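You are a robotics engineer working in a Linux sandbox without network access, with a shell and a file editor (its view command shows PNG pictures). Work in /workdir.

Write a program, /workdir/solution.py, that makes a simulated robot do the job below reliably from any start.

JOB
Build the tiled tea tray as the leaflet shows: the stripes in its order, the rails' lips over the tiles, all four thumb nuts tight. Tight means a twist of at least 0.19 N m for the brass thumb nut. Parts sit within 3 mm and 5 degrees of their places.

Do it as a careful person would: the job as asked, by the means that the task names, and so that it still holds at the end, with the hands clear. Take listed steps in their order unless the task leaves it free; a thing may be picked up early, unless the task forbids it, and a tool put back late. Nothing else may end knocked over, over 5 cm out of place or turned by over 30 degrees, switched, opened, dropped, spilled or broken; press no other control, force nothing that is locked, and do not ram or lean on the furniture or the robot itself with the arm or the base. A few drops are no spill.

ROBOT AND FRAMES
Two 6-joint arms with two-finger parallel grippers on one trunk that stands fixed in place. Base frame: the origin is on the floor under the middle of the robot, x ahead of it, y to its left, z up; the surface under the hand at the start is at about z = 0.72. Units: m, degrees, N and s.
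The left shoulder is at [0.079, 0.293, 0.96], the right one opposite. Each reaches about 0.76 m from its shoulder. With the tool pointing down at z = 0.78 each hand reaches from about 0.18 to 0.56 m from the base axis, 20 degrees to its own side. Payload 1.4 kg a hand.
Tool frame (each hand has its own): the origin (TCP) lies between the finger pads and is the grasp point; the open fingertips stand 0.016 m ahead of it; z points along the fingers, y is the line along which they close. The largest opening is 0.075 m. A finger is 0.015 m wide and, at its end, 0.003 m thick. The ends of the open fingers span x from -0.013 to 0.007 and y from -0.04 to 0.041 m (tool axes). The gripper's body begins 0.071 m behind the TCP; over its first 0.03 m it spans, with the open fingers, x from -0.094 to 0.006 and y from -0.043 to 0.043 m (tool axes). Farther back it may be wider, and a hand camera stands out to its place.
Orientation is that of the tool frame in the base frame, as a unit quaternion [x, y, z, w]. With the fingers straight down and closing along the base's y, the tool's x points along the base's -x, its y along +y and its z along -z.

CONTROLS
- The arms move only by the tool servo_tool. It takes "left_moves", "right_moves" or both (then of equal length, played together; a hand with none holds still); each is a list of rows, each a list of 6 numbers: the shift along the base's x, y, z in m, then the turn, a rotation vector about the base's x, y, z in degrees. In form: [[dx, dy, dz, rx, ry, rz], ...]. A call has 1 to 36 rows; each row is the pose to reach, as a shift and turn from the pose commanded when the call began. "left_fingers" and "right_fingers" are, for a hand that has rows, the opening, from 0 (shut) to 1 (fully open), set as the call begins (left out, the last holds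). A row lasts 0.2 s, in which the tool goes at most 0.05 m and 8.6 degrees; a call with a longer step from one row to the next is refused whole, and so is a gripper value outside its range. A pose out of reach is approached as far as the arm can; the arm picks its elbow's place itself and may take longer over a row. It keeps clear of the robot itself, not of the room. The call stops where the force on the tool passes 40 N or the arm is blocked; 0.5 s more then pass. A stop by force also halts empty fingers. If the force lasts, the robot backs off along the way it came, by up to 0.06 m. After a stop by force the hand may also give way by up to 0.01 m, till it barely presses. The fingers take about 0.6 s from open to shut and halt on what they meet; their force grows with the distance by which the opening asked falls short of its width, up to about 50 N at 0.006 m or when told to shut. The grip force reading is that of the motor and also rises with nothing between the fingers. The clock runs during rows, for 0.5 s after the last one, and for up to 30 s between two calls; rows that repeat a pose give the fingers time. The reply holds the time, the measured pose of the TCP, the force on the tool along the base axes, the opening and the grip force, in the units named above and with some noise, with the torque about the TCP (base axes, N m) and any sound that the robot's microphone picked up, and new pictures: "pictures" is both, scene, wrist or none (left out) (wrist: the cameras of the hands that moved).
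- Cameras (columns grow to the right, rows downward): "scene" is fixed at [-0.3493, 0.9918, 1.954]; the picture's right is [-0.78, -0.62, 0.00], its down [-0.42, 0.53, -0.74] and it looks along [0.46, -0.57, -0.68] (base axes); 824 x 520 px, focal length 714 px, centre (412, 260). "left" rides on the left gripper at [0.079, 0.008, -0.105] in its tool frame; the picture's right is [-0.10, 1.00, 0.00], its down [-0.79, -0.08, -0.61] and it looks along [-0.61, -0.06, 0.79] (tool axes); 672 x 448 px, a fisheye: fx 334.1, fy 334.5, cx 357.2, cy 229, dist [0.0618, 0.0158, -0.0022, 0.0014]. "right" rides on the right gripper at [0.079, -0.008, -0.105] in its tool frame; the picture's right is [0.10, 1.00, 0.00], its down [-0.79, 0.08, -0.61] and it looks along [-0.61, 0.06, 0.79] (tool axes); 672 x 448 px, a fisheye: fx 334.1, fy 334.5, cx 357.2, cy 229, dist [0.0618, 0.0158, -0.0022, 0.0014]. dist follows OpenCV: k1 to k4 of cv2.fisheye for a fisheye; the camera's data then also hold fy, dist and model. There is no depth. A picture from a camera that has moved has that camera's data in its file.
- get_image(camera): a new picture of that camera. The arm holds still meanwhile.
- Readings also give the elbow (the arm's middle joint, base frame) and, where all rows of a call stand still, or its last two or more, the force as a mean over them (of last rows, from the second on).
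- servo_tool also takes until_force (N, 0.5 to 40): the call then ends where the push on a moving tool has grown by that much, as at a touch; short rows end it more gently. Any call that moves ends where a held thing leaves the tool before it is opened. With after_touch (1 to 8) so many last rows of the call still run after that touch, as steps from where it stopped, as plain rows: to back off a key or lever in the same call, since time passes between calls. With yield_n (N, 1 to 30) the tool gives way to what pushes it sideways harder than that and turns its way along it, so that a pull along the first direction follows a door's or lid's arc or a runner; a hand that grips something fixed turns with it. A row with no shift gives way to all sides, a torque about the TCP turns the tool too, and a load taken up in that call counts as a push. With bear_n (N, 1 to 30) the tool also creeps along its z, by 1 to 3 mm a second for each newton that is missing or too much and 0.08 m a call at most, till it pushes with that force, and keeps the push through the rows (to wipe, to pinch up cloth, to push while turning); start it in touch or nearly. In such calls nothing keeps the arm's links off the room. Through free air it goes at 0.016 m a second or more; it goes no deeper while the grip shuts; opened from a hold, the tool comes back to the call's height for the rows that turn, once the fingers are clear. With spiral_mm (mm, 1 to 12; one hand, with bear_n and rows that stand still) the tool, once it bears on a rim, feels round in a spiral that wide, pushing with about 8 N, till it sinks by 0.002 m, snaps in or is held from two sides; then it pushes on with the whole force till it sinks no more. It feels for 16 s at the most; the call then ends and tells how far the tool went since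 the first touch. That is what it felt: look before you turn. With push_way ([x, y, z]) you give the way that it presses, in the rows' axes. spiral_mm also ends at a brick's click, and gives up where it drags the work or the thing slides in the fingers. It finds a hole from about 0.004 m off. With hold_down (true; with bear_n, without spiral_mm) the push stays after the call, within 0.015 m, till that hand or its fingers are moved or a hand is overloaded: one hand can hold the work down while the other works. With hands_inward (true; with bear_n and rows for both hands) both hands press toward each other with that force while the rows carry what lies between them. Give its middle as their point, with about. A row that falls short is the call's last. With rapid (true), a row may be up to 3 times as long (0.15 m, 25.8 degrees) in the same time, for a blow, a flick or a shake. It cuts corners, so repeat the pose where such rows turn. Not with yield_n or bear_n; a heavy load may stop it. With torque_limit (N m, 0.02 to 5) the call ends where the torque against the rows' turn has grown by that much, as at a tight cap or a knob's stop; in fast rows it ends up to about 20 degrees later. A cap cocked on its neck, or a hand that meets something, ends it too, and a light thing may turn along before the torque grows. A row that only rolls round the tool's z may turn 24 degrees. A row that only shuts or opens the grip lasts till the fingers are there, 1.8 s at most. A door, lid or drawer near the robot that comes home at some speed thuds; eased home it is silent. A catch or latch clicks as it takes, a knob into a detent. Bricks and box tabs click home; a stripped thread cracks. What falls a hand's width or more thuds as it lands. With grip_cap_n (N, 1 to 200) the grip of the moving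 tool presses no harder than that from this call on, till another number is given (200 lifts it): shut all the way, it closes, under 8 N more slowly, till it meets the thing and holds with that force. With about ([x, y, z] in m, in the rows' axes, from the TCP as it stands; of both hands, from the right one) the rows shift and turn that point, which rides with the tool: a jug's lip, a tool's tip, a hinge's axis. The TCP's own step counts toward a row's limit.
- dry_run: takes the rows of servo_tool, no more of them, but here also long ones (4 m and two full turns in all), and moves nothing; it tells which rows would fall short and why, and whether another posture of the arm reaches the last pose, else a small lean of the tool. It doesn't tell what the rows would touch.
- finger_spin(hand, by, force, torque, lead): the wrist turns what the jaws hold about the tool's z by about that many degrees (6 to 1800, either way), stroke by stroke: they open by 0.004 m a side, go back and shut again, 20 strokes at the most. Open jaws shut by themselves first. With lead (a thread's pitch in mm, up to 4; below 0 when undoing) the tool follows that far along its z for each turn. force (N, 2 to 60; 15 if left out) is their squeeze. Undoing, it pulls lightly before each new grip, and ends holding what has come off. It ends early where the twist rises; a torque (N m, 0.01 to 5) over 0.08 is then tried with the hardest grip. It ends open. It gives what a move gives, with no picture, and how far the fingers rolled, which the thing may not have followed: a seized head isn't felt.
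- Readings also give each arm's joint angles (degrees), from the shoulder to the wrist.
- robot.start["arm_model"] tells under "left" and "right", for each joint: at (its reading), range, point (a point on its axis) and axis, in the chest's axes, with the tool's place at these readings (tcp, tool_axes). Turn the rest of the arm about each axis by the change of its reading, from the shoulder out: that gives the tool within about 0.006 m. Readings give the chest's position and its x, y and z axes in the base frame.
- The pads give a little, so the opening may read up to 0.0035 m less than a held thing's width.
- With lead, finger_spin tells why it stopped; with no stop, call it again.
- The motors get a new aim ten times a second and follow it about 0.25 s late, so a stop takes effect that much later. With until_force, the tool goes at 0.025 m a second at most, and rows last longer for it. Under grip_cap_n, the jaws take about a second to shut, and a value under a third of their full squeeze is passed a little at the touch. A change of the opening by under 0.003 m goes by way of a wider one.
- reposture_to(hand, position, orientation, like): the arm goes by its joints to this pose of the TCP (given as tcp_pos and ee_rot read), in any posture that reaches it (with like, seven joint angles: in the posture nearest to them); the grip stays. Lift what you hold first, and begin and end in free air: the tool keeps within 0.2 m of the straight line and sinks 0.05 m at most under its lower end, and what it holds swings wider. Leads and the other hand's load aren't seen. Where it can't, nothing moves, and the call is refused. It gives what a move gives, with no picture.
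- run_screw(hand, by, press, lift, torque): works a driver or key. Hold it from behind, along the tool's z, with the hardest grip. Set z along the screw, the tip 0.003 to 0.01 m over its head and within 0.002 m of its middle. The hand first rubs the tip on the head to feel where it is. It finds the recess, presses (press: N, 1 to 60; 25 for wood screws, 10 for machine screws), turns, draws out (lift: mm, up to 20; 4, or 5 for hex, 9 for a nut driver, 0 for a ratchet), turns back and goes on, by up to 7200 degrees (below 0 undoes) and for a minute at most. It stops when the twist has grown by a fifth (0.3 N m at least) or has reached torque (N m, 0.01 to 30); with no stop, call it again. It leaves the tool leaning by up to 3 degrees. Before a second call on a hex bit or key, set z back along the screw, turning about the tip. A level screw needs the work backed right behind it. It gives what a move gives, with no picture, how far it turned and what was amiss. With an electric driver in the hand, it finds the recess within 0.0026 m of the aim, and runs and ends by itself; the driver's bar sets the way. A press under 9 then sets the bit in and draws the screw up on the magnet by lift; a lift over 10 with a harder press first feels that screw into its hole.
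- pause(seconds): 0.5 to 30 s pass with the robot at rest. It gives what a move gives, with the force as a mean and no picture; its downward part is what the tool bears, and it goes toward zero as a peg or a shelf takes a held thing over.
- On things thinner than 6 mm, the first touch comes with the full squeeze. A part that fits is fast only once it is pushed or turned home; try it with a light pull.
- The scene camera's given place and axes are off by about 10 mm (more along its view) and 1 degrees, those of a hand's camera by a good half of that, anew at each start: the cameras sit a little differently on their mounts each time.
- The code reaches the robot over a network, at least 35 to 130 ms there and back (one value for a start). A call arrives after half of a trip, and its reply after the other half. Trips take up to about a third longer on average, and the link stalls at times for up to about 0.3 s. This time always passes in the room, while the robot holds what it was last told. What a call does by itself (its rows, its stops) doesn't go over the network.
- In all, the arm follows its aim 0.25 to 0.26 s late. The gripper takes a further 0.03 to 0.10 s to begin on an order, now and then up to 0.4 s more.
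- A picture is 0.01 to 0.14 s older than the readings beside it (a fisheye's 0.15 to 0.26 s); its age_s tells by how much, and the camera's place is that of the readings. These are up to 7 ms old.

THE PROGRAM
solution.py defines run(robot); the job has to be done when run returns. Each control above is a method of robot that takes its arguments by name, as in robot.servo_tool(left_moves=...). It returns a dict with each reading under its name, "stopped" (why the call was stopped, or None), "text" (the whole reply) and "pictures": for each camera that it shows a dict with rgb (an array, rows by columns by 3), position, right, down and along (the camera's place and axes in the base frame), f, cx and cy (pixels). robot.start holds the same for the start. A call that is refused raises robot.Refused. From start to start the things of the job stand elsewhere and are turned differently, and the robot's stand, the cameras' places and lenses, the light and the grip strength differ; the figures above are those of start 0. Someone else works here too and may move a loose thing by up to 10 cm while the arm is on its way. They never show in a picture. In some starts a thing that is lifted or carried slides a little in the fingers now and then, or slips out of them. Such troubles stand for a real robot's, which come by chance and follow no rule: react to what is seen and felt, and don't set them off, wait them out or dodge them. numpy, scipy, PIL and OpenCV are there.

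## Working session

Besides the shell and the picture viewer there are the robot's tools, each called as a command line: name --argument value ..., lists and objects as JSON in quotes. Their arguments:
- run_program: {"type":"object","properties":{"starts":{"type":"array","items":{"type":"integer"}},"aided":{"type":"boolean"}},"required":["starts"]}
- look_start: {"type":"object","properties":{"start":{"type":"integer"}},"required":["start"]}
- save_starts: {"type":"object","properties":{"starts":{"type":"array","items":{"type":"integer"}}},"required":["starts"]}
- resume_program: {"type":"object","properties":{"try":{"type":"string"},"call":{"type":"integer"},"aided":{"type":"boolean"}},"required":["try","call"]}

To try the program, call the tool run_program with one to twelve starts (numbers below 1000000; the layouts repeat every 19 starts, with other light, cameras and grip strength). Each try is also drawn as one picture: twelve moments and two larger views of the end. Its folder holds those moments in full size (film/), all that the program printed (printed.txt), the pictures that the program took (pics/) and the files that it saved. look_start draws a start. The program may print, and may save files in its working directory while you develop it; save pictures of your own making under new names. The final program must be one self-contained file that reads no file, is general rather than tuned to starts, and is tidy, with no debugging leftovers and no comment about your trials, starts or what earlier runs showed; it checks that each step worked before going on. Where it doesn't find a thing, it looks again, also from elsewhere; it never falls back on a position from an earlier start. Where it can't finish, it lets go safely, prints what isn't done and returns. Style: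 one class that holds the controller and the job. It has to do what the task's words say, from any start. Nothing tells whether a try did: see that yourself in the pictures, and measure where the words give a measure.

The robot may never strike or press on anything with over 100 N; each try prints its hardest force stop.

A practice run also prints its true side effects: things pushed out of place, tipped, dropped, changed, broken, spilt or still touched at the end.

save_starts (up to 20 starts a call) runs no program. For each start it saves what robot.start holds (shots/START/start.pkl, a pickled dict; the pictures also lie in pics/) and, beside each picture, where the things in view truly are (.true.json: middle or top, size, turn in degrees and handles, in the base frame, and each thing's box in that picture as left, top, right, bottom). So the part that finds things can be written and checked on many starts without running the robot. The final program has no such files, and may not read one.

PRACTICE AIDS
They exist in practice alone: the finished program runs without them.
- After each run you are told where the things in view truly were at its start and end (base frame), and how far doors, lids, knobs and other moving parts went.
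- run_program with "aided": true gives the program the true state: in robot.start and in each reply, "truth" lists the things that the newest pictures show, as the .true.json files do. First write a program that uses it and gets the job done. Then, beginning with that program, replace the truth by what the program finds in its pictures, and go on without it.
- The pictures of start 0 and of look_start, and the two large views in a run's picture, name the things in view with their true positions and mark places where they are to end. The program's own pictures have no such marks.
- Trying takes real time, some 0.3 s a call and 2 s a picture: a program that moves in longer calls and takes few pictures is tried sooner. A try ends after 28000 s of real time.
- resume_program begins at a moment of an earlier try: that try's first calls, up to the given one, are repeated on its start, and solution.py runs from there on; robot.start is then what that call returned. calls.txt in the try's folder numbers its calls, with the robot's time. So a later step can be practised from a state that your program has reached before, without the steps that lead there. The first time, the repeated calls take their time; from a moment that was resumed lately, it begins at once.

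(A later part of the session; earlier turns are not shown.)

```bash
cd /workdir && cat src/e_search.py
```

```text
# ---------------------------------------------------------------- finding things on the table

PLAN_STEP, CLUTTER_HEIGHT = 0.002, 0.085


def plan_view(views, origin, half, z=TABLE + 0.014, step=PLAN_STEP):
    """The log colours of a level square round the origin's pose, blended from the views."""
    grid = apply(flat_pose(*origin[:2, 3], z, yaw_of(origin)), ground_grid(-np.array(half), half, 0.0, step))
    total, weights = np.zeros(grid.shape, np.float32), np.zeros(grid.shape[:2], np.float32)
    for view in views:
        pixels, sight = project(view, grid), view.pose[:3, 3] - grid
        weight = sample(view.clear, pixels, True) * (sight[..., 2] / (sight * sight).sum(-1)) ** 4
        total += weight[..., None] * log_colour(balanced(view, sample(view.image, pixels)))
        weights += weight
    return Record(colour=total / np.maximum(weights, 1e-9)[..., None], seen=weights > 0, grid=grid)


def turned(plan, image, angle):
    """The image turned so that the direction at that angle runs along its rows; also a function
    from a place in it to the point on the table."""
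    rows, columns = image.shape[:2]
    c, s = np.cos(angle), np.sin(angle)
    size = np.array([abs(c) * rows + abs(s) * columns, abs(s) * rows + abs(c) * columns]).astype(int)
    matrix = np.array([[s, c], [c, -s]])
    matrix = np.c_[matrix, np.array([columns, rows]) / 2 - matrix @ size / 2]
    image = cv2.warpAffine(image, matrix, tuple(size.tolist()), flags=cv2.INTER_LINEAR | cv2.WARP_INVERSE_MAP)
    corner = plan.grid[0, 0]
    axes = np.array([plan.grid[0, 1] - corner, plan.grid[1, 0] - corner])
    return image, lambda row, column: corner + np.stack([column, row, np.ones_like(row)], -1) @ matrix.T @ axes


def peaks_of(score, floor, count):
    rows, columns = np.nonzero((score > floor) & (score >= cv2.dilate(score, np.ones((7, 7)))))
    order = np.argsort(-score[rows, columns])[:count]
    return rows[order], columns[order]


def find_board(views, origin, half):
    """The board's rough pose, its front toward the robot, or None."""
    step = 0.006
    plan = plan_view(views, origin, half, TABLE + FRAME_TOP, step)
    walnut = np.minimum(1.5 * walnut_in(plan.colour), 1) * plan.seen
    wood = likeness(plan.colour, (0, 0, 0), (0.6, 0.06, 0.12)) * plan.seen
    best, pose = 0.4, None
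    for angle in np.arange(0, np.pi, 4 * DEG):
        image, place = turned(plan, np.dstack([walnut, 0.3 * wood - walnut]).astype(np.float32), angle)
        inner, outer = cv2.blur(image, (55, 31)), cv2.blur(image[..., 1], (63, 39))
        score = inner[..., 0] + (outer * 63 * 39 - inner[..., 1] * 55 * 31) / (63 * 39 - 55 * 31)
        if score.max() > best:
            best, middle = score.max(), place(*np.unravel_index(score.argmax(), score.shape))
            pose = flat_pose(*middle[:2], TABLE, angle + yaw_of(origin))
    if pose is not None and pose[:2, 1] @ pose[:2, 3] < 0:
        pose = pose @ about(2, np.pi)
    return pose


def block(kind, pose, boxes):
    return Record(kind=kind, pose=pose, boxes=np.array(boxes))


def find_mats(plan):
    """The green mats, as things with a pose and a box."""
    green = (likeness(plan.colour, COLOURS['mat'], (0.6, 0.07, 0.12)) > 0.3).astype(np.uint8) * plan.seen
    green = cv2.morphologyEx(green, cv2.MORPH_OPEN, np.ones((2, 2)))
    count, labels = cv2.connectedComponents(cv2.dilate(green, np.ones((19, 19))))
    mats = []
    for label in range(1, count):
        points = plan.grid[(labels == label) & (green > 0)][:, :2]
        if len(points) * PLAN_STEP ** 2 > 0.01:
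            middle, size, angle = cv2.minAreaRect(points.astype(np.float32))
            mats.append(block('mat', flat_pose(*middle, TABLE, angle * DEG),
                              [box(size[0] / 2 - MM, size[1] / 2 - MM, 0, MAT_HEIGHT)]))
    return mats


def find_clutter(plan, board, things):
    """Whatever else stands beside or behind the kit, as rows of boxes."""
    bare = likeness(cv2.blur(plan.colour, (3, 3)), (-0.1, 0, -0.03), (0.9, 0.05, 0.055)) > 0.25
    local = apply(inverse(board.pose), plan.grid)
    other = ~bare & plan.seen & (local[..., 1] > -0.07)
    other &= (ground_height(plan.grid.reshape(-1, 3), things, 0.006) == TABLE).reshape(other.shape)
    other = (cv2.blur(other.astype(np.float32), (7, 7)) > 0.5).astype(np.uint8)
    other = cv2.morphologyEx(other, cv2.MORPH_OPEN, np.ones((19, 19)), borderValue=0)
    count, labels = cv2.connectedComponents(other)
    clutter = []
    for label in range(1, count):
        u, v = local[labels == label][:, :2].T
        bands = np.floor((v - v.min()) / 0.01)
        if len(u) * PLAN_STEP ** 2 > 0.004:
            clutter.append(block('clutter', board.pose, [
                [(u[bands == k].min(), v[bands == k].min(), 0), (u[bands == k].max(), v[bands == k].max(), CLUTTER_HEIGHT)]
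                for k in np.unique(bands)]))
    return clutter


def find_strips(plan, shapes):
    """Guesses at where strips of each (length, width) lie, as rows of score, x, y, yaw and colour.
    A strip needs a step of colour along both sides and at both ends."""
    scale = np.float32([1, 4, 2.5])
    image = plan.colour * scale
    heading = np.arctan2(*(plan.grid[1, 0] - plan.grid[0, 0])[1::-1])
    guesses = {shape: [np.zeros((0, 7))] for shape in shapes}
    for angle in np.arange(0, np.pi, 3 * DEG) if shapes else ():
        colour, place = turned(plan, image, angle)
        streaks, bands = cv2.blur(colour, (31, 1))[:, ::2], cv2.blur(colour, (2, 5))[:, ::2]
        sides = ((np.roll(streaks, 1, 0) - np.roll(streaks, -1, 0)) ** 2) @ np.ones(3, np.float32)
        ends = ((np.roll(bands, 1, 1) - np.roll(bands, -1, 1)) ** 2) @ np.ones(3, np.float32)
        sides, ends = (np.log(0.05 + g / (g + 0.008)) for g in (sides, cv2.dilate(ends, np.ones((1, 2)))))
        for length, width in shapes:
            end, piece = round(length / 4 / PLAN_STEP), round((length / 2 - 0.035) / 2 / PLAN_STEP)
            low, high = int(width / 2 / PLAN_STEP), round(width / PLAN_STEP) - int(width / 2 / PLAN_STEP)
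            loose = (sides + cv2.dilate(sides, np.ones((3, 1)))) / 2
            pair = np.roll(loose, low, 0) + np.roll(loose, -high, 0)
            score = pair + sum(np.roll(term, way * shift, 1)
                               for term, shift in ((pair, piece), (ends, end)) for way in (-1, 1))
            rows, columns = peaks_of(score, -6.5, 60)
            spots = np.clip(columns[:, None] + np.linspace(-piece, piece, 5).astype(int), 0, score.shape[1] - 1)
            inside = np.median(streaks[rows[:, None], spots], 1) / scale
            guesses[length, width].append(np.c_[score[rows, columns], place(rows, 2 * columns)[:, :2],
                                                np.full(len(rows), heading + angle), inside])
    return {shape: np.vstack(rows) for shape, rows in guesses.items()}


def find_beige(plan):
    """Rows of x, y and yaw, best first, where a strip of a wide tile's size is yellower than all round it.
    Little else tells a beige tile from the table's wood."""
    yellow = np.clip(0.02 - plan.colour[..., 2], 0, 0.12) * likeness(plan.colour, COLOURS['beige'], (0.9, 0.1, 1))
    heading, guesses = np.arctan2(*(plan.grid[1, 0] - plan.grid[0, 0])[1::-1]), []
    for angle in np.arange(0, np.pi, 3 * DEG):
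        image, place = turned(plan, (yellow * plan.seen).astype(np.float32), angle)
        sides, ends = cv2.blur(image, (65, 3)), cv2.blur(image, (5, 13))
        around = np.array([np.roll(band, way * shift, axis)
                           for band, shift, axis in ((sides, 11, 0), (ends, 40, 1)) for way in (-1, 1)])
        score = cv2.blur(image, (69, 15)) - (around.max(0) + around.mean(0)) / 2
        rows, columns = peaks_of(score, 0.01, 8)
        guesses.append(np.c_[score[rows, columns], place(rows, columns)[:, :2], np.full(len(rows), heading + angle)])
    guesses = np.vstack(guesses)
    return guesses[np.argsort(-guesses[:, 0]), 1:]


def find_discs(plan):
    """Places, best first, where a brass patch of a nut's size lies."""
    brass = likeness(plan.colour, COLOURS['brass'], (0.9, 0.3, 0.45)) * np.clip(-plan.colour[..., 2] / 0.4, 0, 1)
    brass = (brass * plan.seen).astype(np.float32)
    score = cv2.GaussianBlur(brass, (0, 0), 3) - cv2.GaussianBlur(brass, (0, 0), 9)
    return plan.grid[peaks_of(score, 0.12, 30)][:, :2]


def ground_height(points, things, margin=0.0):
    """The height of what lies under each point; the things count as wider by the margin."""
    heights = np.full(len(points), TABLE)
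    if not len(points):
        return heights
    middle = points[:, :2].mean(0)
    radius = norm(points[:, :2] - middle).max() + 2 * margin
    for thing in things:
        if norm(thing.pose[:2, 3] - middle) > radius + norm(np.abs(thing.boxes).max((0, 1))):
            continue
        local = apply(inverse(thing.pose), points)
        for low, high in thing.boxes:
            over = ((local[:, :2] > low[:2] - margin) & (local[:, :2] < high[:2] + margin)).all(1)
            if over.any():
                local[:, 2] = high[2]
                heights = np.where(over, np.maximum(heights, apply(thing.pose, local)[:, 2]), heights)
    return heights


def resting_pose(part, x, y, yaw, things, margin=0.0):
    """How the part lies there: on the two places that carry it, on both sides of its middle."""
    pose = flat_pose(x, y, TABLE, yaw)
    if part.kind == 'nut':
        return flat_pose(x, y, ground_height(pose[None, :3, 3], things, margin)[0], yaw)
    along = np.linspace(-0.49, 0.49, 40) * part.size[0]
    spots = np.vstack([np.c_[along, np.full(40, side * part.size[1]), 0 * along] for side in (-0.3, 0.3)])
    heights = ground_height(apply(pose, spots), things, margin).reshape(2, 40).max(0)
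    slopes = (heights[20:] - heights[:20, None]) / (along[20:] - along[:20, None])
    middles = heights[20:] - slopes * along[20:]
    pair = np.unravel_index(middles.argmax(), middles.shape)
    return flat_pose(x, y, middles[pair], yaw) @ about(1, -np.arctan(slopes[pair]))


def settle_part(part, things):
    """Takes the scatter out of a part's height and tilt, if it lies level on the things."""
    rest = resting_pose(part, *part.pose[:2, 3], yaw_of(part.pose), things, -0.002)
    step = difference(rest, part.pose)
    if rest[2, 2] > 0.9999 and abs(step[2]) < 0.003 and norm(step[3:]) < max(3 * DEG, 0.003 / part.size[0]):
        part.pose = rest


def part_freedom(part):
    """How a part may differ from its pose; one that lies level stays so."""
    if part.kind == 'nut' and part.place is not None:
        return freedom_of(0.3, 0.3, 1.5, 0, 0, 0)
    play, tilted = part.play, part.pose[2, 2] < 1 - 1e-9
    turn = 0 if part.kind == 'nut' else 0.06 * play / part.size[0]
    return freedom_of(play, play, 0.5 * tilted, 0.6 * tilted, 0.3 * tilted, turn, axes=part.pose)


def top_colours(views, part, others):
    """Log colours of the part's top, one row for each spot and view."""
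    spots = ground_grid(-0.4 * part.size, 0.41 * part.size, part.size[2], 0.006)[:, :3].reshape(-1, 3)
    spots, rows = apply(part.pose, spots), [np.zeros((0, 3))]
    for view in views:
        pixels = project(view, spots)
        shown = (sample(view.clear, pixels, True) > 0) & ~hidden(spots, view.pose[:3, 3], [part, *others])
        rows.append(log_colour(balanced(view, sample(view.image, pixels)))[shown])
    return np.vstack(rows)


def colour_name(colours, names):
    """The name that fits the colours best.  Glare only adds blue, so the yellower spots count."""
    if not len(colours):
        return None
    typical = np.r_[np.median(colours[:, :2], 0), np.percentile(colours[:, 2], 25)]
    return max(names, key=lambda name: likeness(typical, COLOURS[name], (0.6, 0.09, 0.14)))


def clearness(views, part, others):
    """From 0 to 1: how clearly the part shows in the views where it is thought to lie."""
    groups = support(views, part, others)
    if 0 not in groups or groups[0][1] < 8:
        return 0.0
    if part.kind == 'nut':
        return groups[0][0]
    ends = [share for group, (share, count) in groups.items() if group > 0 and count >= 3]
    return float(np.sqrt(groups[0][0] * np.mean(ends or [0.3])))


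def shift_to_edges(views, part, others, freedom, reach, pivot=None):
    edges = [edge for edge in (measure(view, part, others, reach) for view in views) if edge]
    if edges:
        pivot = part.pose[:3, 3] if pivot is None else pivot
        part.pose = nudged(part.pose, search_step(edges, pivot, freedom, reach), pivot)


def fit_loose(views, part, under, others, spread=4.0, reach=9):
    """Fits a part that lies about where its pose says, on those things.  Returns how clearly it shows."""
    def rest(margin):
        return resting_pose(part, *part.pose[:2, 3], yaw_of(part.pose), under, margin)

    def fit(pose, spread, tilt=0.0):
        part.pose, turn = pose, 0 if part.kind == 'nut' else 0.07 * spread / part.size[0]
        for share in (1.0, 0.3)[:1 + (tilt > 0)]:
            shift_to_edges(views, part, others, share * freedom_of(
                spread, spread * 0.7, 0.4 + tilt / 3, tilt, tilt, turn, axes=pose), reach)
        if part.kind != 'nut':
            shift_to_edges(views, part, others, freedom_of(2 * spread, 0, 0, 0, 0, 0, axes=part.pose), 2 * reach)
        freedom = freedom_of(2, 2, 0.5 + tilt / 4, 1.5 + tilt / 3, 0.4 + tilt / 3, turn > 0, axes=part.pose)
        polish(views, [part], [movable(part, freedom)], others, (1.5, 1.1))
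        return clearness(views, part, others) - 0.06 * (tilt > 0), part.pose

    tries = [fit(part.pose, spread)]
    if part.kind == 'rail' and part.place is None:
        tries.append(fit(part.pose @ flat_pose(0, 0.005, 0, np.pi), spread / 2))
    rests = [rest(margin) for margin in (0.005, -0.005)]
    if part.place is None and (not np.allclose(*rests, atol=0.003) or abs(rests[0][2, 3] - part.pose[2, 3]) > 0.001):
        tries += [fit(pose, spread / 2) for pose in rests]
    if part.kind == 'nut' and np.ptp([rest(margin)[2, 3] for margin in (-0.012, 0.014)]) > 0.002:
        tries += [fit(pose, spread / 2, 12.0) for pose in rests]
    merit, part.pose = max(tries, key=lambda attempt: attempt[0])
    return merit


def best_views(views, point, count=4):
    """The views that show the point best."""
    def merit(view):
        around = point + np.array([(0.04, 0, 0), (-0.04, 0, 0), (0, 0.04, 0), (0, -0.04, 0), (0, 0, 0)])
        sight = view.pose[:3, 3] - point
        return sample(view.clear, project(view, around), True).mean() ** 2 * sight[2] / (sight @ sight)

    return [view for view in sorted(views, key=merit, reverse=True)[:count] if merit(view) > 0]


def overlap(part, other):
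    """The share of the part's middle line that lies within the other part."""
    line = np.linspace(-0.45, 0.45, 15)[:, None] * (part.size[0], 0, 0) + (0, 0, part.size[2] / 2)
    local = apply(inverse(other.pose) @ part.pose, line) - (0, 0, other.size[2] / 2)
    return (np.abs(local) < other.size / 2 + (0, 0.002, 0.001)).all(1).mean()


def guess_places(plan, wanted, known):
    """For each wanted (kind, colour), the likeliest places apart from the known parts: (name, x, y, yaw)."""
    sizes = {name: tuple(make_part(*name).size[:2]) for name in sorted(set(wanted), key=KIT.index)}
    strips = find_strips(plan, {size for name, size in sizes.items() if name[0] != 'nut'})
    guesses = []
    for name, size in sizes.items():
        if name[0] == 'nut':
            places = np.array([(x, y, 0) for x, y in find_discs(plan)]).reshape(-1, 3)
        else:
            spread = (0.6, 0.25, 0.5) if name[0] == 'bar' else (0.6, 0.08, 0.17)
            like = likeness(strips[size][:, 4:], COLOURS[name[1] or 'walnut'], spread)
            order = np.argsort(-strips[size][:, 0] - np.log(like + 1e-9))
            places = strips[size][order[like[order] > 0.1], 1:4]
        loose = [part for part in known if part.kind != 'board' and part.place is None]
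        places = places[ground_height(places * (1, 1, 0), loose) == TABLE]
        for rank in range(5 + 2 * wanted.count(name) + 6 * (len(sizes) < 3)):
            if len(places):
                guesses.append((rank, name, *places[0]))
                step = places - places[0]
                places = places[(norm(step[:, :2]) > 0.015) | (np.abs(wrap(step[:, 2], np.pi)) > 12 * DEG)]
    return [guess[1:] for guess in sorted(guesses, key=lambda guess: guess[0])]


def fit_guess(views, name, x, y, yaw, known, mats):
    """The part of that shape that lies about there, with the colour that it shows, or None.
    One that seems to lie squarely on its like must show more clearly, as the edges may be the lower one's."""
    part, views = make_part(*name), best_views(views, np.array([x, y, TABLE + 0.01]))
    part.pose = resting_pose(part, x, y, yaw, mats + known) @ rigid((0, -0.0025 * (part.kind == 'rail'), 0))
    merit = fit_loose(views, part, mats + known, known)
    if merit < 0.4:
        return None
    own = {'tile': [colour for colour in WIDTHS if WIDTHS[colour] == part.size[1]], 'nut': ['brass']}
    own = own.get(part.kind, ['walnut'])
    colour = colour_name(top_colours(views, part, known), own + ['mat', 'walnut', 'beige'])
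    if colour not in own:
        return None
    part = make_part(part.kind, colour if part.kind == 'tile' else None, part.pose)
    sunk = Record(size=part.size, pose=raised(part.pose, -part.size[2]))
    part.merit = merit - 0.2 * any(overlap(sunk, other) > 0.5 for other in known
                                   if (other.kind, other.colour) == (part.kind, part.colour))
    return part if part.merit > 0.4 else None


def find_parts(views, plan, wanted, known, mats):
    """Finds as many as it can of the wanted (kind, colour) pairs, apart from the known parts."""
    found = []
    for name, x, y, yaw in guess_places(plan, wanted, known):
        sure = [part for part in found if part.merit > 0.6]
        guess = make_part(*name)
        guess.pose = resting_pose(guess, x, y, yaw, mats + known)
        if (sum((part.kind, part.colour) == name for part in sure) < wanted.count(name) + (name[0] == 'bar')
                and all(overlap(guess, part) < 0.3 or part.size[0] < guess.size[0] for part in sure)):
            found += filter(None, [fit_guess(views, name, x, y, yaw, known, mats)])
    chosen, wanted = [], list(wanted)
    for part in sorted(found, key=lambda part: -part.merit - 0.5 * (part.kind == 'rail')):
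        if (part.kind, part.colour) in wanted and all(overlap(part, other) < 0.3 for other in chosen + known):
            wanted.remove((part.kind, part.colour))
            chosen.append(part)
    return chosen


def align_views(views, board, parts):
    """Fits the views and the parts to one another.  Returns each view's information matrix."""
    freedom = freedom_of(5, 5, 5, 1, 1, 1)
    free = [movable(view, freedom) for view in views]
    for view in views:
        edges = [edge for edge in (measure(view, part, [], 9) for part in (board, *parts)) if edge]
        if edges:
            pivot = np.vstack([edge.points for edge in edges]).mean(0)
            view.pose = nudged(view.pose, -search_step(edges, pivot, freedom_of(3, 3, 2, 0.4, 0.4, 0.4), 9), pivot)
    free += [movable(part, freedom_of(4, 4, 0.4, 0.5, 0.3, 1.5, axes=part.pose)) for part in parts]
    information, scale = polish(views, [board, *parts], free, widths=(3, 2, 1.3)), np.linalg.inv(freedom)
    return [scale.T @ information[k:k + 6, k:k + 6] @ scale for k in range(0, 6 * len(views), 6)]


def find_moved(views, board, load):
    """The motion of a board that has been moved with its load, or None."""
    shape, origin, best = tuple(board.size[:2]), board.pose, (0.45, None)
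    guesses = find_strips(plan_view(views, origin, (0.3, 0.24), TABLE + FRAME_TOP), [shape])[shape]
    for _, x, y, yaw in guesses[np.argsort(-guesses[:, 0])[:12], :4]:
        motion = flat_pose(x, y, TABLE, yaw_of(origin) + wrap(yaw - yaw_of(origin), np.pi)) @ inverse(origin)
        view = Record(**dict(vars(views[0]), pose=inverse(motion) @ views[0].pose))
        share = register(view, load, load, freedom_of(6, 6, 1, 0.2, 0.2, 2), origin[:3, 3], 14) or 0.0
        if share > best[0]:
            moved = views[0].pose @ inverse(view.pose) @ origin
            best = share, flat_pose(*moved[:2, 3], TABLE, yaw_of(moved)) @ inverse(origin)
    return best[1]


def seated_freedom(part):
    return freedom_of(1.5, 1, 1, 1 if part.kind == 'tile' else 0.3, 0.14 / part.size[0], 0.5, axes=part.pose)


def fit_seated(views, part, others):
    """Fits a part that should lie flat but may ride on something with a side or an end.
    Returns how clearly it shows."""
    start, tries = part.pose, []
    lifts = [(0, 0, 0)] + [(0, way, 0.004) for way in (-1, 1)] + [(1, way, 0.009) for way in (-1, 1) if part.kind == 'tile']
    for axis, way, lift in lifts:
        low = -way * part.size[axis] / 2 * np.eye(3)[axis]
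        turn = np.cross(-unit(low), UP) * np.arcsin(lift / part.size[axis])
        part.pose = start @ nudged(np.eye(4), np.r_[0, 0, 0, turn], low)
        shift_to_edges(views, part, others, seated_freedom(part) * (1.5 if lift else 0.7), 9)
        polish(views, [part], [movable(part, seated_freedom(part))], others, (1.5, 1.1))
        tries.append((clearness(views, part, others) - 0.03 * (lift > 0), part.pose))
        if tries[0][0] > 0.7:
            break
    merit, part.pose = max(tries, key=lambda attempt: attempt[0])
    return merit


def highest_side(part):
    """The middle of that lower edge of the part which lies highest."""
    middles = apply(part.pose, np.array([(1, 0, 0), (-1, 0, 0), (0, 1, 0), (0, -1, 0)]) * part.size / 2)
    return middles[middles[:, 2].argmax()]
```

```bash
cd /workdir && cat src/e_touch.py src/f_controller.py
```

```text
# ---------------------------------------------------------------- grips
# A grip is the tool's pose in the part's frame.

GRIP_DEPTH = {'tile': 0.0042, 'rail': 0.0055, 'bar': 0.006, 'nut': 0.008}
HOVER, PLAY = 0.026, 0.0055


def grip_width(part):
    return part.size[1] + 0.005 * (part.kind == 'rail')


def symmetries(part):
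    """The turns after which the part looks the same."""
    return about(2, np.linspace(0, 2 * np.pi, {'rail': 1, 'nut': 24}.get(part.kind, 2), endpoint=False))


def grips_on(part):
    """Ways to hold a part: their poses and costs, and whether they are square enough to fit it with."""
    reach, best = {'tile': (0.06, -0.02), 'rail': (0.125, -0.105), 'bar': (0.06, -0.025), 'nut': (0, 0)}[part.kind]
    skews = {'tile': (0, -14, 14, -28, 28), 'rail': (0, 180), 'nut': (0, 7)}.get(part.kind, (0,))
    width, poses, costs, square = grip_width(part), [], [], []
    for tilt, lean, skew in itertools.product(range(-16 * (part.kind == 'nut'), 41, 8), (0, -7, 7, -14, 14), skews):
        slope = width * abs(np.sin(lean * DEG))
        if slope < 0.0045:
            pose = tool_pose((0, 0, 0), skew * DEG, tilt * DEG, lean * DEG)
            straight = lean == 0 and skew % 180 == 0
            depth = GRIP_DEPTH[part.kind] if straight else 0.0055 if part.kind == 'nut' else 0.008
            height = part.size[2] - depth + 0.003 * abs(np.sin(tilt * DEG)) + slope / 2 + PLAY * abs(np.sin(lean * DEG))
            for offset in np.arange(-reach, reach + MM, 0.01):
                tip = (offset * np.sign(np.cos(skew * DEG)), (width - part.size[1]) / 2, height)
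                pose[:3, 3] = tip - TIP * pose[:3, 2]
                poses.append(pose.copy())
                costs.append(((offset - best) / 0.04) ** 2 + (tilt / 20) ** 2
                             + abs(lean) / 6 + abs(wrap(skew, 180)) / 7)
                square.append(straight and tilt <= 24 and (part.kind != 'tile' or offset < 0.015))
    return Record(poses=np.array(poses), costs=np.array(costs), square=np.array(square))


def upright(part, pose):
    """The pose by which a part is gripped: a nut that leans is taken as if it lay level."""
    if part.kind != 'nut':
        return pose
    return flat_pose(*(pose[:3, 3] + NUT_HEIGHT / 2 * (pose[:3, 2] - UP)), yaw_of(pose))


def leans(part):
    return part.kind == 'nut' and part.pose[2, 2] < np.cos(6 * DEG)


def hand_points(gap):
    """Points on the hand's lower faces, in the tool's frame: of the fingertips, and of the rest."""
    z = np.r_[TIP:0.003:-0.003, 0.0:-0.066:-0.005]
    thickness, back = np.interp(z, FINGER_Z, FINGER_THICKNESS), np.interp(z, FINGER_Z, FINGER_BACK)
    front = np.full_like(z, FINGER_FRONT)
    fingers = np.vstack([np.c_[x, side * (gap / 2 + y), z] for side in (-1, 1) for x, y in (
        (front, thickness), (back, 0 * z + MM), ((front + back) / 2, thickness * 0.6))])
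    body = ground_grid((-0.094, -0.05), (0.01, 0.051), -0.068, 0.0125).reshape(-1, 3)
    camera = ground_grid((0.03, -0.02), (0.111, 0.021), -0.088, 0.02).reshape(-1, 3)
    return fingers[fingers[:, 2] > 0.002], np.vstack([fingers[fingers[:, 2] <= 0.002], body, camera])


def dip(grip):
    """How a tile in that grip is pitched, its far end on the pocket's floor, so that the fingertips
    stay above its neighbour."""
    far, tips = -np.sign(grip[0, 0]), apply(grip, hand_points(0.0)[0])
    x, _, z = tips[tips[:, 2].argmin()]
    slope = (TILE_HEIGHT + 0.0035 - z) / (TILE_LENGTH / 2 - far * x)
    return nudged(np.eye(4), np.array([0, 0, 0, 0, far * slope, 0]), np.array([far * TILE_LENGTH / 2, 0, 0]))


def hand_clear(tools, gap, things):
    """For a stack of tool poses: whether the hand stays clear of the things and the table."""
    clear = np.ones(len(tools), bool)
    for points, beside, above in zip(hand_points(gap), (0.0012, 0.004), (0.0004, 0.003)):
        if clear.any():
            world = (points @ tools[clear, :3, :3].transpose(0, 2, 1) + tools[clear, None, :3, 3]).reshape(-1, 3)
            low = world[:, 2] < TABLE + CLUTTER_HEIGHT + above
            free = ~low
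            free[low] = world[low, 2] > ground_height(world[low], things, beside) + above
            clear[clear] = free.reshape(-1, len(points)).all(1)
    return clear


def footprint(part, margin=0.0):
    """Points all over the underside of a part, in its frame."""
    half = np.array([part.size[0], grip_width(part)]) / 2 + margin
    xs, ys = (np.linspace(-h, h, int(h / 0.002) + 2) for h in half)
    return np.stack(np.broadcast_arrays(xs[:, None], ys + (grip_width(part) - part.size[1]) / 2, 0.0), -1).reshape(-1, 3)


def level_spot(part, x, y, yaw, things):
    """The pose in which the part would lie level there, with room round it, or None."""
    pose = flat_pose(x, y, 0, yaw)
    spots = footprint(part, 0.009)
    heights = ground_height(apply(pose, spots), things)
    pose[2, 3] = heights.max()
    carried = spots[heights > pose[2, 3] - 0.001, :2]
    needed = np.minimum(part.size[:2] * (0.25, 0.4) + 0.004, 0.06) if part.kind != 'nut' else part.size[:2] / 2
    if (carried.max(0) > needed).all() and (carried.min(0) < -needed).all() and len(carried) > 0.4 * len(spots):
        return pose
    return None


def push_poses(part, point, way, tip_height):
    """Tool poses, with their costs, in which the shut fingers touch the part's side at that point,
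    ready to push it that way."""
    options = list(itertools.product(np.arange(0, 360, 15), (-12, 0, 12, 24, 34), (0, -15, 15, -30, 30, -40, 40, -50, 50)))
    heading = np.arctan2(way[1], way[0])
    poses = np.array([tool_pose((0, 0, 0), heading + yaw * DEG, tilt * DEG, lean * DEG) for yaw, tilt, lean in options])
    fingers = np.vstack(hand_points(0.0))
    fingers = fingers[fingers[:, 2] > -0.03] @ poses[:, :3, :3].transpose(0, 2, 1)
    poses[:, 2, 3] = tip_height - fingers[..., 2].min(1)
    below = fingers[..., 2] + poses[:, None, 2, 3] < point[2] + 0.001
    foremost = fingers[np.arange(len(poses)), np.where(below, fingers @ way, -1).argmax(1)]
    middle = (fingers * below[..., None]).sum(1) / below.sum(1)[:, None]
    poses[:, :2, 3] = (point - middle - ((foremost - middle) @ way)[:, None] * way)[:, :2]
    yaw, tilt, lean = np.array(options).T
    return poses, (tilt / 20) ** 2 + (lean / 20) ** 2 + np.abs(np.sin(2 * yaw * DEG)) + 2 * np.maximum(np.cos(yaw * DEG), 0)


def pushes_on(part, pose, things):
    """Pushes that slide the part along itself, or swing one end round the other, short of the things.
    Each has its stroke (point, way, distance, height of the fingertips) and the pose that it leads to."""
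    def blocked(pose):
        spots = apply(pose, footprint(part, 0.004))
        return (ground_height(spots, things) > spots[:, 2] + 0.003).sum()

    (end, side, top), touching, pushes = part.size * (0.5, 0.5, 1), blocked(pose), []
    turns = about(2, np.arange(0, 360, 30 if part.kind == 'nut' else 180) * DEG)
    for turn, swing in itertools.product(turns, (0,) if part.kind == 'nut' else (0, -1, 1)):
        point, pivot = apply(pose @ turn, [(end - 0.015 * abs(swing), -swing * side, top), (0.005 - end, 0, top)])
        for distance in (0.012, 0.025, 0.04, 0.06, 0.085):
            step = np.r_[0, 0, 0, swing * UP / norm(point - pivot)] if swing else np.r_[unit(pivot - point) * (1, 1, 0), 0, 0, 0]
            motion = nudged(np.eye(4), distance * step, pivot)
            if blocked(motion @ pose) > touching:
                break
            stroke = point, unit(apply(motion, point) - point), distance, point[2] - top + 0.004
            pushes.append(Record(stroke=stroke, pose=motion @ pose))
    return pushes


def nut_grip(yaw, tilt):
    """A grip on a nut that stands on its stud."""
    pose = tool_pose((0, 0, 0), yaw, tilt)
    pose[:3, 3] = (NUT_HEIGHT - GRIP_DEPTH['nut'] + 0.003 * abs(np.sin(tilt))) * UP - TIP * pose[:3, 2]
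    return pose


def longest_run(flags):
    """The slice of the longest stretch of true flags."""
    ends = np.flatnonzero(np.diff(np.r_[0, flags, 0])).reshape(-1, 2)
    return slice(*max(ends, key=np.ptp, default=(0, 0)))


def chances(part, offsets, blur):
    """How likely each of the part's holes goes over its stud, at offsets of (along, across, turn)."""
    across = offsets[..., 1:2] + offsets[..., 2:] * HOLES[part.kind]
    return 1 / (1 + np.exp(np.minimum((np.hypot(offsets[..., :1], across) - CATCH[part.kind]) / blur, 30)))


def possible_errors(grip):
    """Samples of how a held part may truly lie off from where pictures put it: along, across, turn."""
    random = np.random.default_rng(0)
    errors = random.normal(size=(1500, 3)) * (0.7 * MM, 0.55 * MM, 0.25 * DEG) * random.choice((1, 1, 1, 2), (1500, 1))
    errors[:, 1] -= errors[:, 2] * grip[0, 3]
    errors[0] = 0
    return errors

ATTEMPTS, MOST_STROKES = 7, 36
TIGHT, TWIST_MARGIN = 0.19, 0.11  # N m; the margin is for the joints' friction in the reading


class TrayBuilder:
    """The controller of both arms, and the job.  A step that goes wrong raises RuntimeError."""

    def __init__(self, robot):
        self.robot, self.arms, self.workers = robot, {}, []
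        self.board, self.parts, self.mats, self.clutter, self.lost = None, [], [], [], None
        for side, way in zip(SIDES, (1, -1)):
            picture = robot.start['pictures'][side]
            arm = Record(side=side, way=way, foot=rigid((0.06, 0.3 * way, robot.start['chest position'][2])),
                         errors=np.zeros(len(ARM_ERRORS)), fix=np.eye(4), sure_fix=np.eye(4),
                         wood=wood_colour(picture), held=None, grip=None, parked=False)
            self.take_readings(arm, robot.start)
            arm.command, arm.mount = arm.read, inverse(arm.read) @ camera_pose(picture)
            self.arms[side] = arm

    # ------------------------------------------------------------ moving

    def take_readings(self, arm, reply):
        arm.read = quaternion_pose(reply[f'{arm.side}_tcp_pos'], reply[f'{arm.side}_ee_rot'])
        arm.gap, arm.force = reply[f'{arm.side}_finger_gap'], np.array(reply[f'{arm.side}_force'])

    def tool(self, arm):
        """Where the tool truly is."""
        return arm.fix @ true_tool(arm.foot, arm.errors, arm.read)

    def reading_for(self, arm, tool):
        return arm.foot @ forward(joints_for(arm.foot, arm.errors, inverse(arm.fix) @ tool)[0])

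    def read_point(self, arm, point):
        """Where a point near the tool is, in the terms of the arm's readings."""
        return apply(arm.read @ inverse(self.tool(arm)), point)

    def room(self, arm, tools):
        """How far, as an angle, the arm stays from its limits at these tool poses."""
        read, true = joints_for(arm.foot, arm.errors, tools)
        return np.min([joint_room(read), joint_room(true), (stand_room(arm.foot, arm.foot @ forward(read)) - 0.003) / 0.07], 0)

    def servo(self, arm, commands, gap=None, picture=False, may_stop=False, **options):
        """Plays commanded poses, in as many calls as they need."""
        if gap is not None:
            options[f'{arm.side}_fingers'] = float(np.clip(gap / 0.075, 0, 1))
        while commands:
            steps = [difference(pose, arm.command) for pose in commands[:36]]
            count = next((i for i, step in enumerate(steps) if norm(step[3:]) > 172 * DEG), len(steps))
            options[f'{arm.side}_moves'] = [(step / np.repeat([1, DEG], 3)).tolist() for step in steps[:count]]
            if picture and count == len(commands):
                options['pictures'] = 'wrist'
            reply = self.robot.servo_tool(**options)
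            self.take_readings(arm, reply)
            arm.command, commands = commands[count - 1], commands[count:]
            lag = difference(arm.read, arm.command)
            if reply['stopped'] or 'out of reach' in reply['text'] and (norm(lag[:3]) > 0.012 or norm(lag[3:]) > 4 * DEG):
                arm.command = arm.read
            if arm.held:
                arm.held.pose = self.tool(arm) @ arm.grip
            dbg_servo(self, arm, reply)  #dbg
            if reply['stopped']:
                if may_stop:
                    break
                raise RuntimeError(f'the {arm.side} hand was stopped')
        return reply

    def move(self, arm, *goals, pace=1.0, rest=1, **options):
        """Takes the tool through true poses, resting so many rows at the last."""
        commands, to_foot = [arm.command], inverse(arm.foot)
        for goal in goals:
            if self.room(arm, inverse(arm.fix) @ goal) < -6 * DEG:
                raise RuntimeError(f'a place is out of the {arm.side} hand\'s reach')
            rows = path_between(to_foot @ commands[-1], to_foot @ self.reading_for(arm, goal), pace)
            commands += [arm.foot @ row for row in rows + rows[-1:]]
        arm.parked = arm.parked and not goals
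        commands = commands[1:-1] + commands[-1:] * rest
        return self.servo(arm, commands, **options)

    def correct(self, arm, goal, **options):
        """Adds to the command most of what the tool still lacks of the goal, against the joints' friction."""
        step = 0.8 * difference(goal, self.tool(arm))
        step /= max(1, norm(step[:3]) / 0.02, norm(step[3:]) / (4 * DEG))
        return self.servo(arm, [nudged(arm.command, step)] * 2, **options)

    def safe_height(self, arm):
        """The height of the TCP at which the hand and its load pass over everything."""
        tops = [apply(thing.pose, thing.boxes[:, 1])[:, 2].max() for thing in self.things() if thing is not arm.held]
        return max(tops, default=TABLE + 0.1) + TIP + (0.028 if arm.held else 0.02)

    def lifted(self, arm, pose, height):
        """The pose raised to that height, and drawn in as far as the arm needs for it."""
        pose = raised(pose, max(height - pose[2, 3], 0))
        inward = unit(np.r_[arm.foot[:2, 3] - pose[:2, 3], 0])
        options = np.array([rigid(inward * distance) @ pose for distance in np.arange(0, 0.15, 0.005)])
        return options[np.argmax(self.room(arm, options) > -2 * DEG)]

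    def travel(self, arm, goal, **options):
        """Goes up, across and down to the goal, with the other arm out of the way.  An unusual lag
        there is allowed for from then on."""
        for other in self.arms.values():
            if other is not arm:
                self.park(other)
        here, height = self.tool(arm), self.safe_height(arm)
        if norm(difference(goal, here)[:2]) > 0.08:
            arm.fix = np.eye(4)
            here = self.tool(arm)
        reply = self.move(arm, self.lifted(arm, here, height), self.lifted(arm, goal, height), goal, **options)
        lag, usual = difference(arm.read, arm.command), np.repeat([1.5 * MM, 0.4 * DEG], 3)
        arm.command = nudged(arm.command, 0.8 * (lag - np.clip(lag, -usual, usual)))
        return reply

    def park(self, arm):
        if not arm.parked:
            azimuth, height = arm.way * 42 * DEG, TABLE + 0.23
            place = arm.foot[:3, 3] + 0.27 * about(2, azimuth)[:3, 0]
            here = self.tool(arm)
            self.move(arm, self.lifted(arm, here, self.safe_height(arm)),
                      tool_pose((*(arm.foot[:2, 3] + (0.27, 0)), height), 0, 10 * DEG),
                      tool_pose((*place[:2], height), azimuth, 10 * DEG))
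            arm.parked = True

    def distance(self, arm, pose):
        return norm(pose[:2, 3] - arm.foot[:2, 3])

    def nearest_arm(self, pose):
        return min(self.workers, key=lambda arm: self.distance(arm, pose))

    def remoteness(self, part):
        return self.distance(self.nearest_arm(part.pose), part.pose)

    def things(self):
        return [self.board, *self.parts] if self.board else []

    # ------------------------------------------------------------ surveying

    def viewpoint(self, arm, target, yaw, tilt, distance):
        """A tool pose from which the camera sees the target, turned by yaw from the arm's heading."""
        outward = unit(np.r_[target[:2] - arm.foot[:2, 3], 0])
        for back in np.r_[np.arange(0, 0.3, 0.01), -np.arange(0, 0.3, 0.01)]:
            pose = tool_pose((0, 0, 0), np.arctan2(outward[1], outward[0]) + yaw, tilt)
            sight = pose[:3, :3] @ (-np.sin(17 * DEG), 0, np.cos(17 * DEG))
            pose[:3, 3] = target - distance * sight - pose[:3, :3] @ arm.mount[:3, 3] - back * outward
            pose[2, 3] = max(pose[2, 3], self.safe_height(arm) + 0.02)
            if self.room(arm, pose) > (3 if arm.errors.any() else 9) * DEG and norm(pose[:2, 3] - arm.foot[:2, 3]) > 0.17:
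                return pose
        return None

    def view_of(self, arm, reply):
        tool = self.tool(arm)
        view = make_view(reply['pictures'][arm.side], tool @ arm.mount, arm.wood)
        mask_hand(view, tool, arm.gap)
        return view

    def sight_board(self):
        """Finds the board roughly: in the first pictures, else in new ones from other places."""
        pictures = self.robot.start['pictures']
        views = [make_view(pictures['scene'], camera_pose(pictures['scene']), wood_colour(pictures['scene']))]
        views += [self.view_of(arm, self.robot.start) for arm in self.arms.values()]
        for side, y in (('right', -0.1), ('left', 0.1), ('right', -0.4), ('left', 0.4), (None, None)):
            pose = find_board(views, flat_pose(0.42, 0, 0, 0), (0.33, 0.75))
            if pose is not None:
                self.board = make_part('board', pose=pose)
                return
            if side:
                arm = self.arms[side]
                goal = self.viewpoint(arm, np.array([0.42, y, TABLE]), 0, 10 * DEG, 0.34)
                views = [self.view_of(arm, self.travel(arm, goal, rest=3, picture=True))]
        raise RuntimeError('the board is not to be seen')

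    def photograph(self, arm, targets, gap):
        """Pictures of (place on the board's plane, yaw, tilt, distance), each with its readings."""
        shots = []
        for place, yaw, tilt, distance in targets:
            goal = self.viewpoint(arm, apply(self.board.pose, (*place, 0)), yaw * DEG, tilt * DEG, distance)
            if goal is not None:
                reply = self.travel(arm, goal, rest=3, gap=gap, picture=True)
                shots.append(Record(arm=arm, read=arm.read, gap=arm.gap, weight=None,
                                    picture=reply['pictures'][arm.side]))
        return shots

    def develop(self, shot):
        arm = shot.arm
        tool = true_tool(arm.foot, arm.errors, shot.read)
        view = make_view(shot.picture, tool @ arm.mount, arm.wood)
        mask_hand(view, tool, shot.gap)
        return view

    def calibrate(self, arm, sightings):
        """Measures where the arm's camera sits and how its readings err, on pictures of the board."""
        shots = self.photograph(arm, [((0, 0), arm.way * yaw, tilt, distance) for yaw, tilt, distance in (
            (0, 10, 0.34), (50, 15, 0.31), (90, 8, 0.28), (20, 32, 0.31), (-10, 3, 0.25), (-45, 12, 0.29),
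            (-85, 25, 0.29))], 0.075)
        arm.wood = np.median([wood_colour(shot.picture) for shot in shots], 0)
        mean = dict(shots[0].picture, rgb=np.mean([shot.picture['rgb'] for shot in shots], 0, np.float32))
        arm.mount, share = fit_mount(make_view(mean, arm.mount, arm.wood), np.mean([shot.gap for shot in shots]))
        dbg('mount', arm.side, share)  #dbg
        for spread in (1.0, 0.3, 1.5):
            self.sight(shots, sightings, spread)
        return sum(shot.weight is not None for shot in shots) >= 4 and share > 0.5

    def sight(self, shots, sightings, spread):
        """Adds those shots to the sightings in which the board can be made out."""
        for shot in shots:
            if shot.weight is None:
                view = self.develop(shot)
                weight, clear = lock_on_board(view, self.board, spread * freedom_of(25, 25, 25, 4, 4, 4))
                dbg('lock', shot.arm.side, clear)  #dbg
                if clear > 0.6:
                    shot.on_board, shot.weight = inverse(self.board.pose) @ view.pose, weight
                    sightings.append(shot)
                    self.fit_errors(sightings)

    def fit_errors(self, sightings):
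        """Fits both arms' errors and the board's place to the cameras' poses as seen on the board."""
        size, origin = len(ARM_ERRORS), self.board.pose
        scatter = np.diag(np.repeat([0.6 * MM, 0.15 * DEG], 3) ** 2)

        def board_at(x):
            return nudged(origin, np.r_[x[-3:-1], 0, 0, 0, x[-1]])

        def misfit(x, shot):
            errors = x[:size] if shot.arm.side == 'left' else x[size:-3]
            return difference(board_at(x) @ shot.on_board, true_tool(shot.arm.foot, errors, shot.read) @ shot.arm.mount)

        x = np.r_[self.arms['left'].errors, self.arms['right'].errors, 0, 0, 0]
        spread = np.r_[ARM_ERRORS, ARM_ERRORS, 0.05, 0.05, 0.2]
        for shot in sightings:
            if len(sightings) < 4 or not hasattr(shot, 'slopes'):
                base = misfit(x, shot)
                shot.slopes = np.array([base - misfit(x + step, shot) for step in 1e-5 * np.eye(len(x))]).T / 1e-5
        for _ in range(3):
            information, pull = np.diag(spread ** -2), -x / spread ** 2
            for shot in sightings:
                weight, off = np.linalg.inv(np.linalg.inv(shot.weight) + scatter), misfit(x, shot)
                weight /= np.sqrt(1 + off @ weight @ off / 25)
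                information += shot.slopes.T @ weight @ shot.slopes
                pull += shot.slopes.T @ weight @ off
            x = x + np.linalg.solve(information, pull)
        self.arms['left'].errors, self.arms['right'].errors, self.board.pose = x[:size], x[size:-3], board_at(x)
        dbg_fit(np.array([misfit(x, shot) for shot in sightings]))  #dbg

    def survey(self):
        """Calibrates the arms on the board, then finds the mats and the kit's parts around it."""
        self.sight_board()
        self.workers = [arm for arm in self.arms.values() if self.distance(arm, self.board.pose) < 0.68]
        sightings, shots = [], []
        for arm in reversed(self.workers):
            if not self.calibrate(arm, sightings) and not self.calibrate(arm, sightings):
                raise RuntimeError(f'the {arm.side} camera does not make out the board')
            for side in (-arm.way,) if len(self.workers) > 1 else (1, -1):
                shots += self.photograph(arm, [((side * u, v), side * yaw, 12, 0.29) for u, v, yaw in (
                    (0.10, 0.22, -25), (0.30, 0.20, 30), (0.40, 0.08, -30), (0.36, -0.06, 20), (0.27, -0.08, -20),
                    (0.22, -0.02, 50))], 0)
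        dbg_save(self, 'shots', sightings, shots)  #dbg
        self.take_stock(sightings, shots)

    def take_stock(self, sightings, shots):
        """Finds the mats and the parts in the survey's pictures.  The first finds serve to align the
        views, doubtful parts are then found anew, and the calibration is refined."""
        board, everything = self.board, sightings + shots
        self.sight(shots, sightings, 0.3)
        views = [self.develop(shot) for shot in everything]
        for shot, view in zip(everything, views):
            if shot.weight is not None:
                view.pose = board.pose @ shot.on_board
        for index in range(3):
            plan = plan_view(views, board.pose @ rigid((0, 0.11, 0)), (0.64, 0.31))
            self.mats = find_mats(plan)
            self.parts = [part for part in self.parts
                          if clearness(best_views(views, part.pose[:3, 3]), part, []) > 0.68]
            self.parts += find_parts(views, plan, self.missing(), self.things(), self.mats)
            if index < 2:
                weights = align_views(views, board, self.parts)
            dbg('stock', len(self.parts), 'missing', self.missing())  #dbg
        self.clutter, to_board = find_clutter(plan, board, self.things() + self.mats), inverse(board.pose)
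        for shot, view, weight in zip(everything, views, weights):
            shot.on_board, shot.weight = to_board @ view.pose, weight
        self.fit_errors(everything)
        for thing in self.parts + self.mats + self.clutter:
            thing.pose = board.pose @ to_board @ thing.pose
        for part in self.parts:
            settle_part(part, self.others(part))
        return views, plan  #dbg

    def missing(self):
        names = list(KIT)
        for part in self.parts:
            names.remove((part.kind, part.colour))
        return names
```

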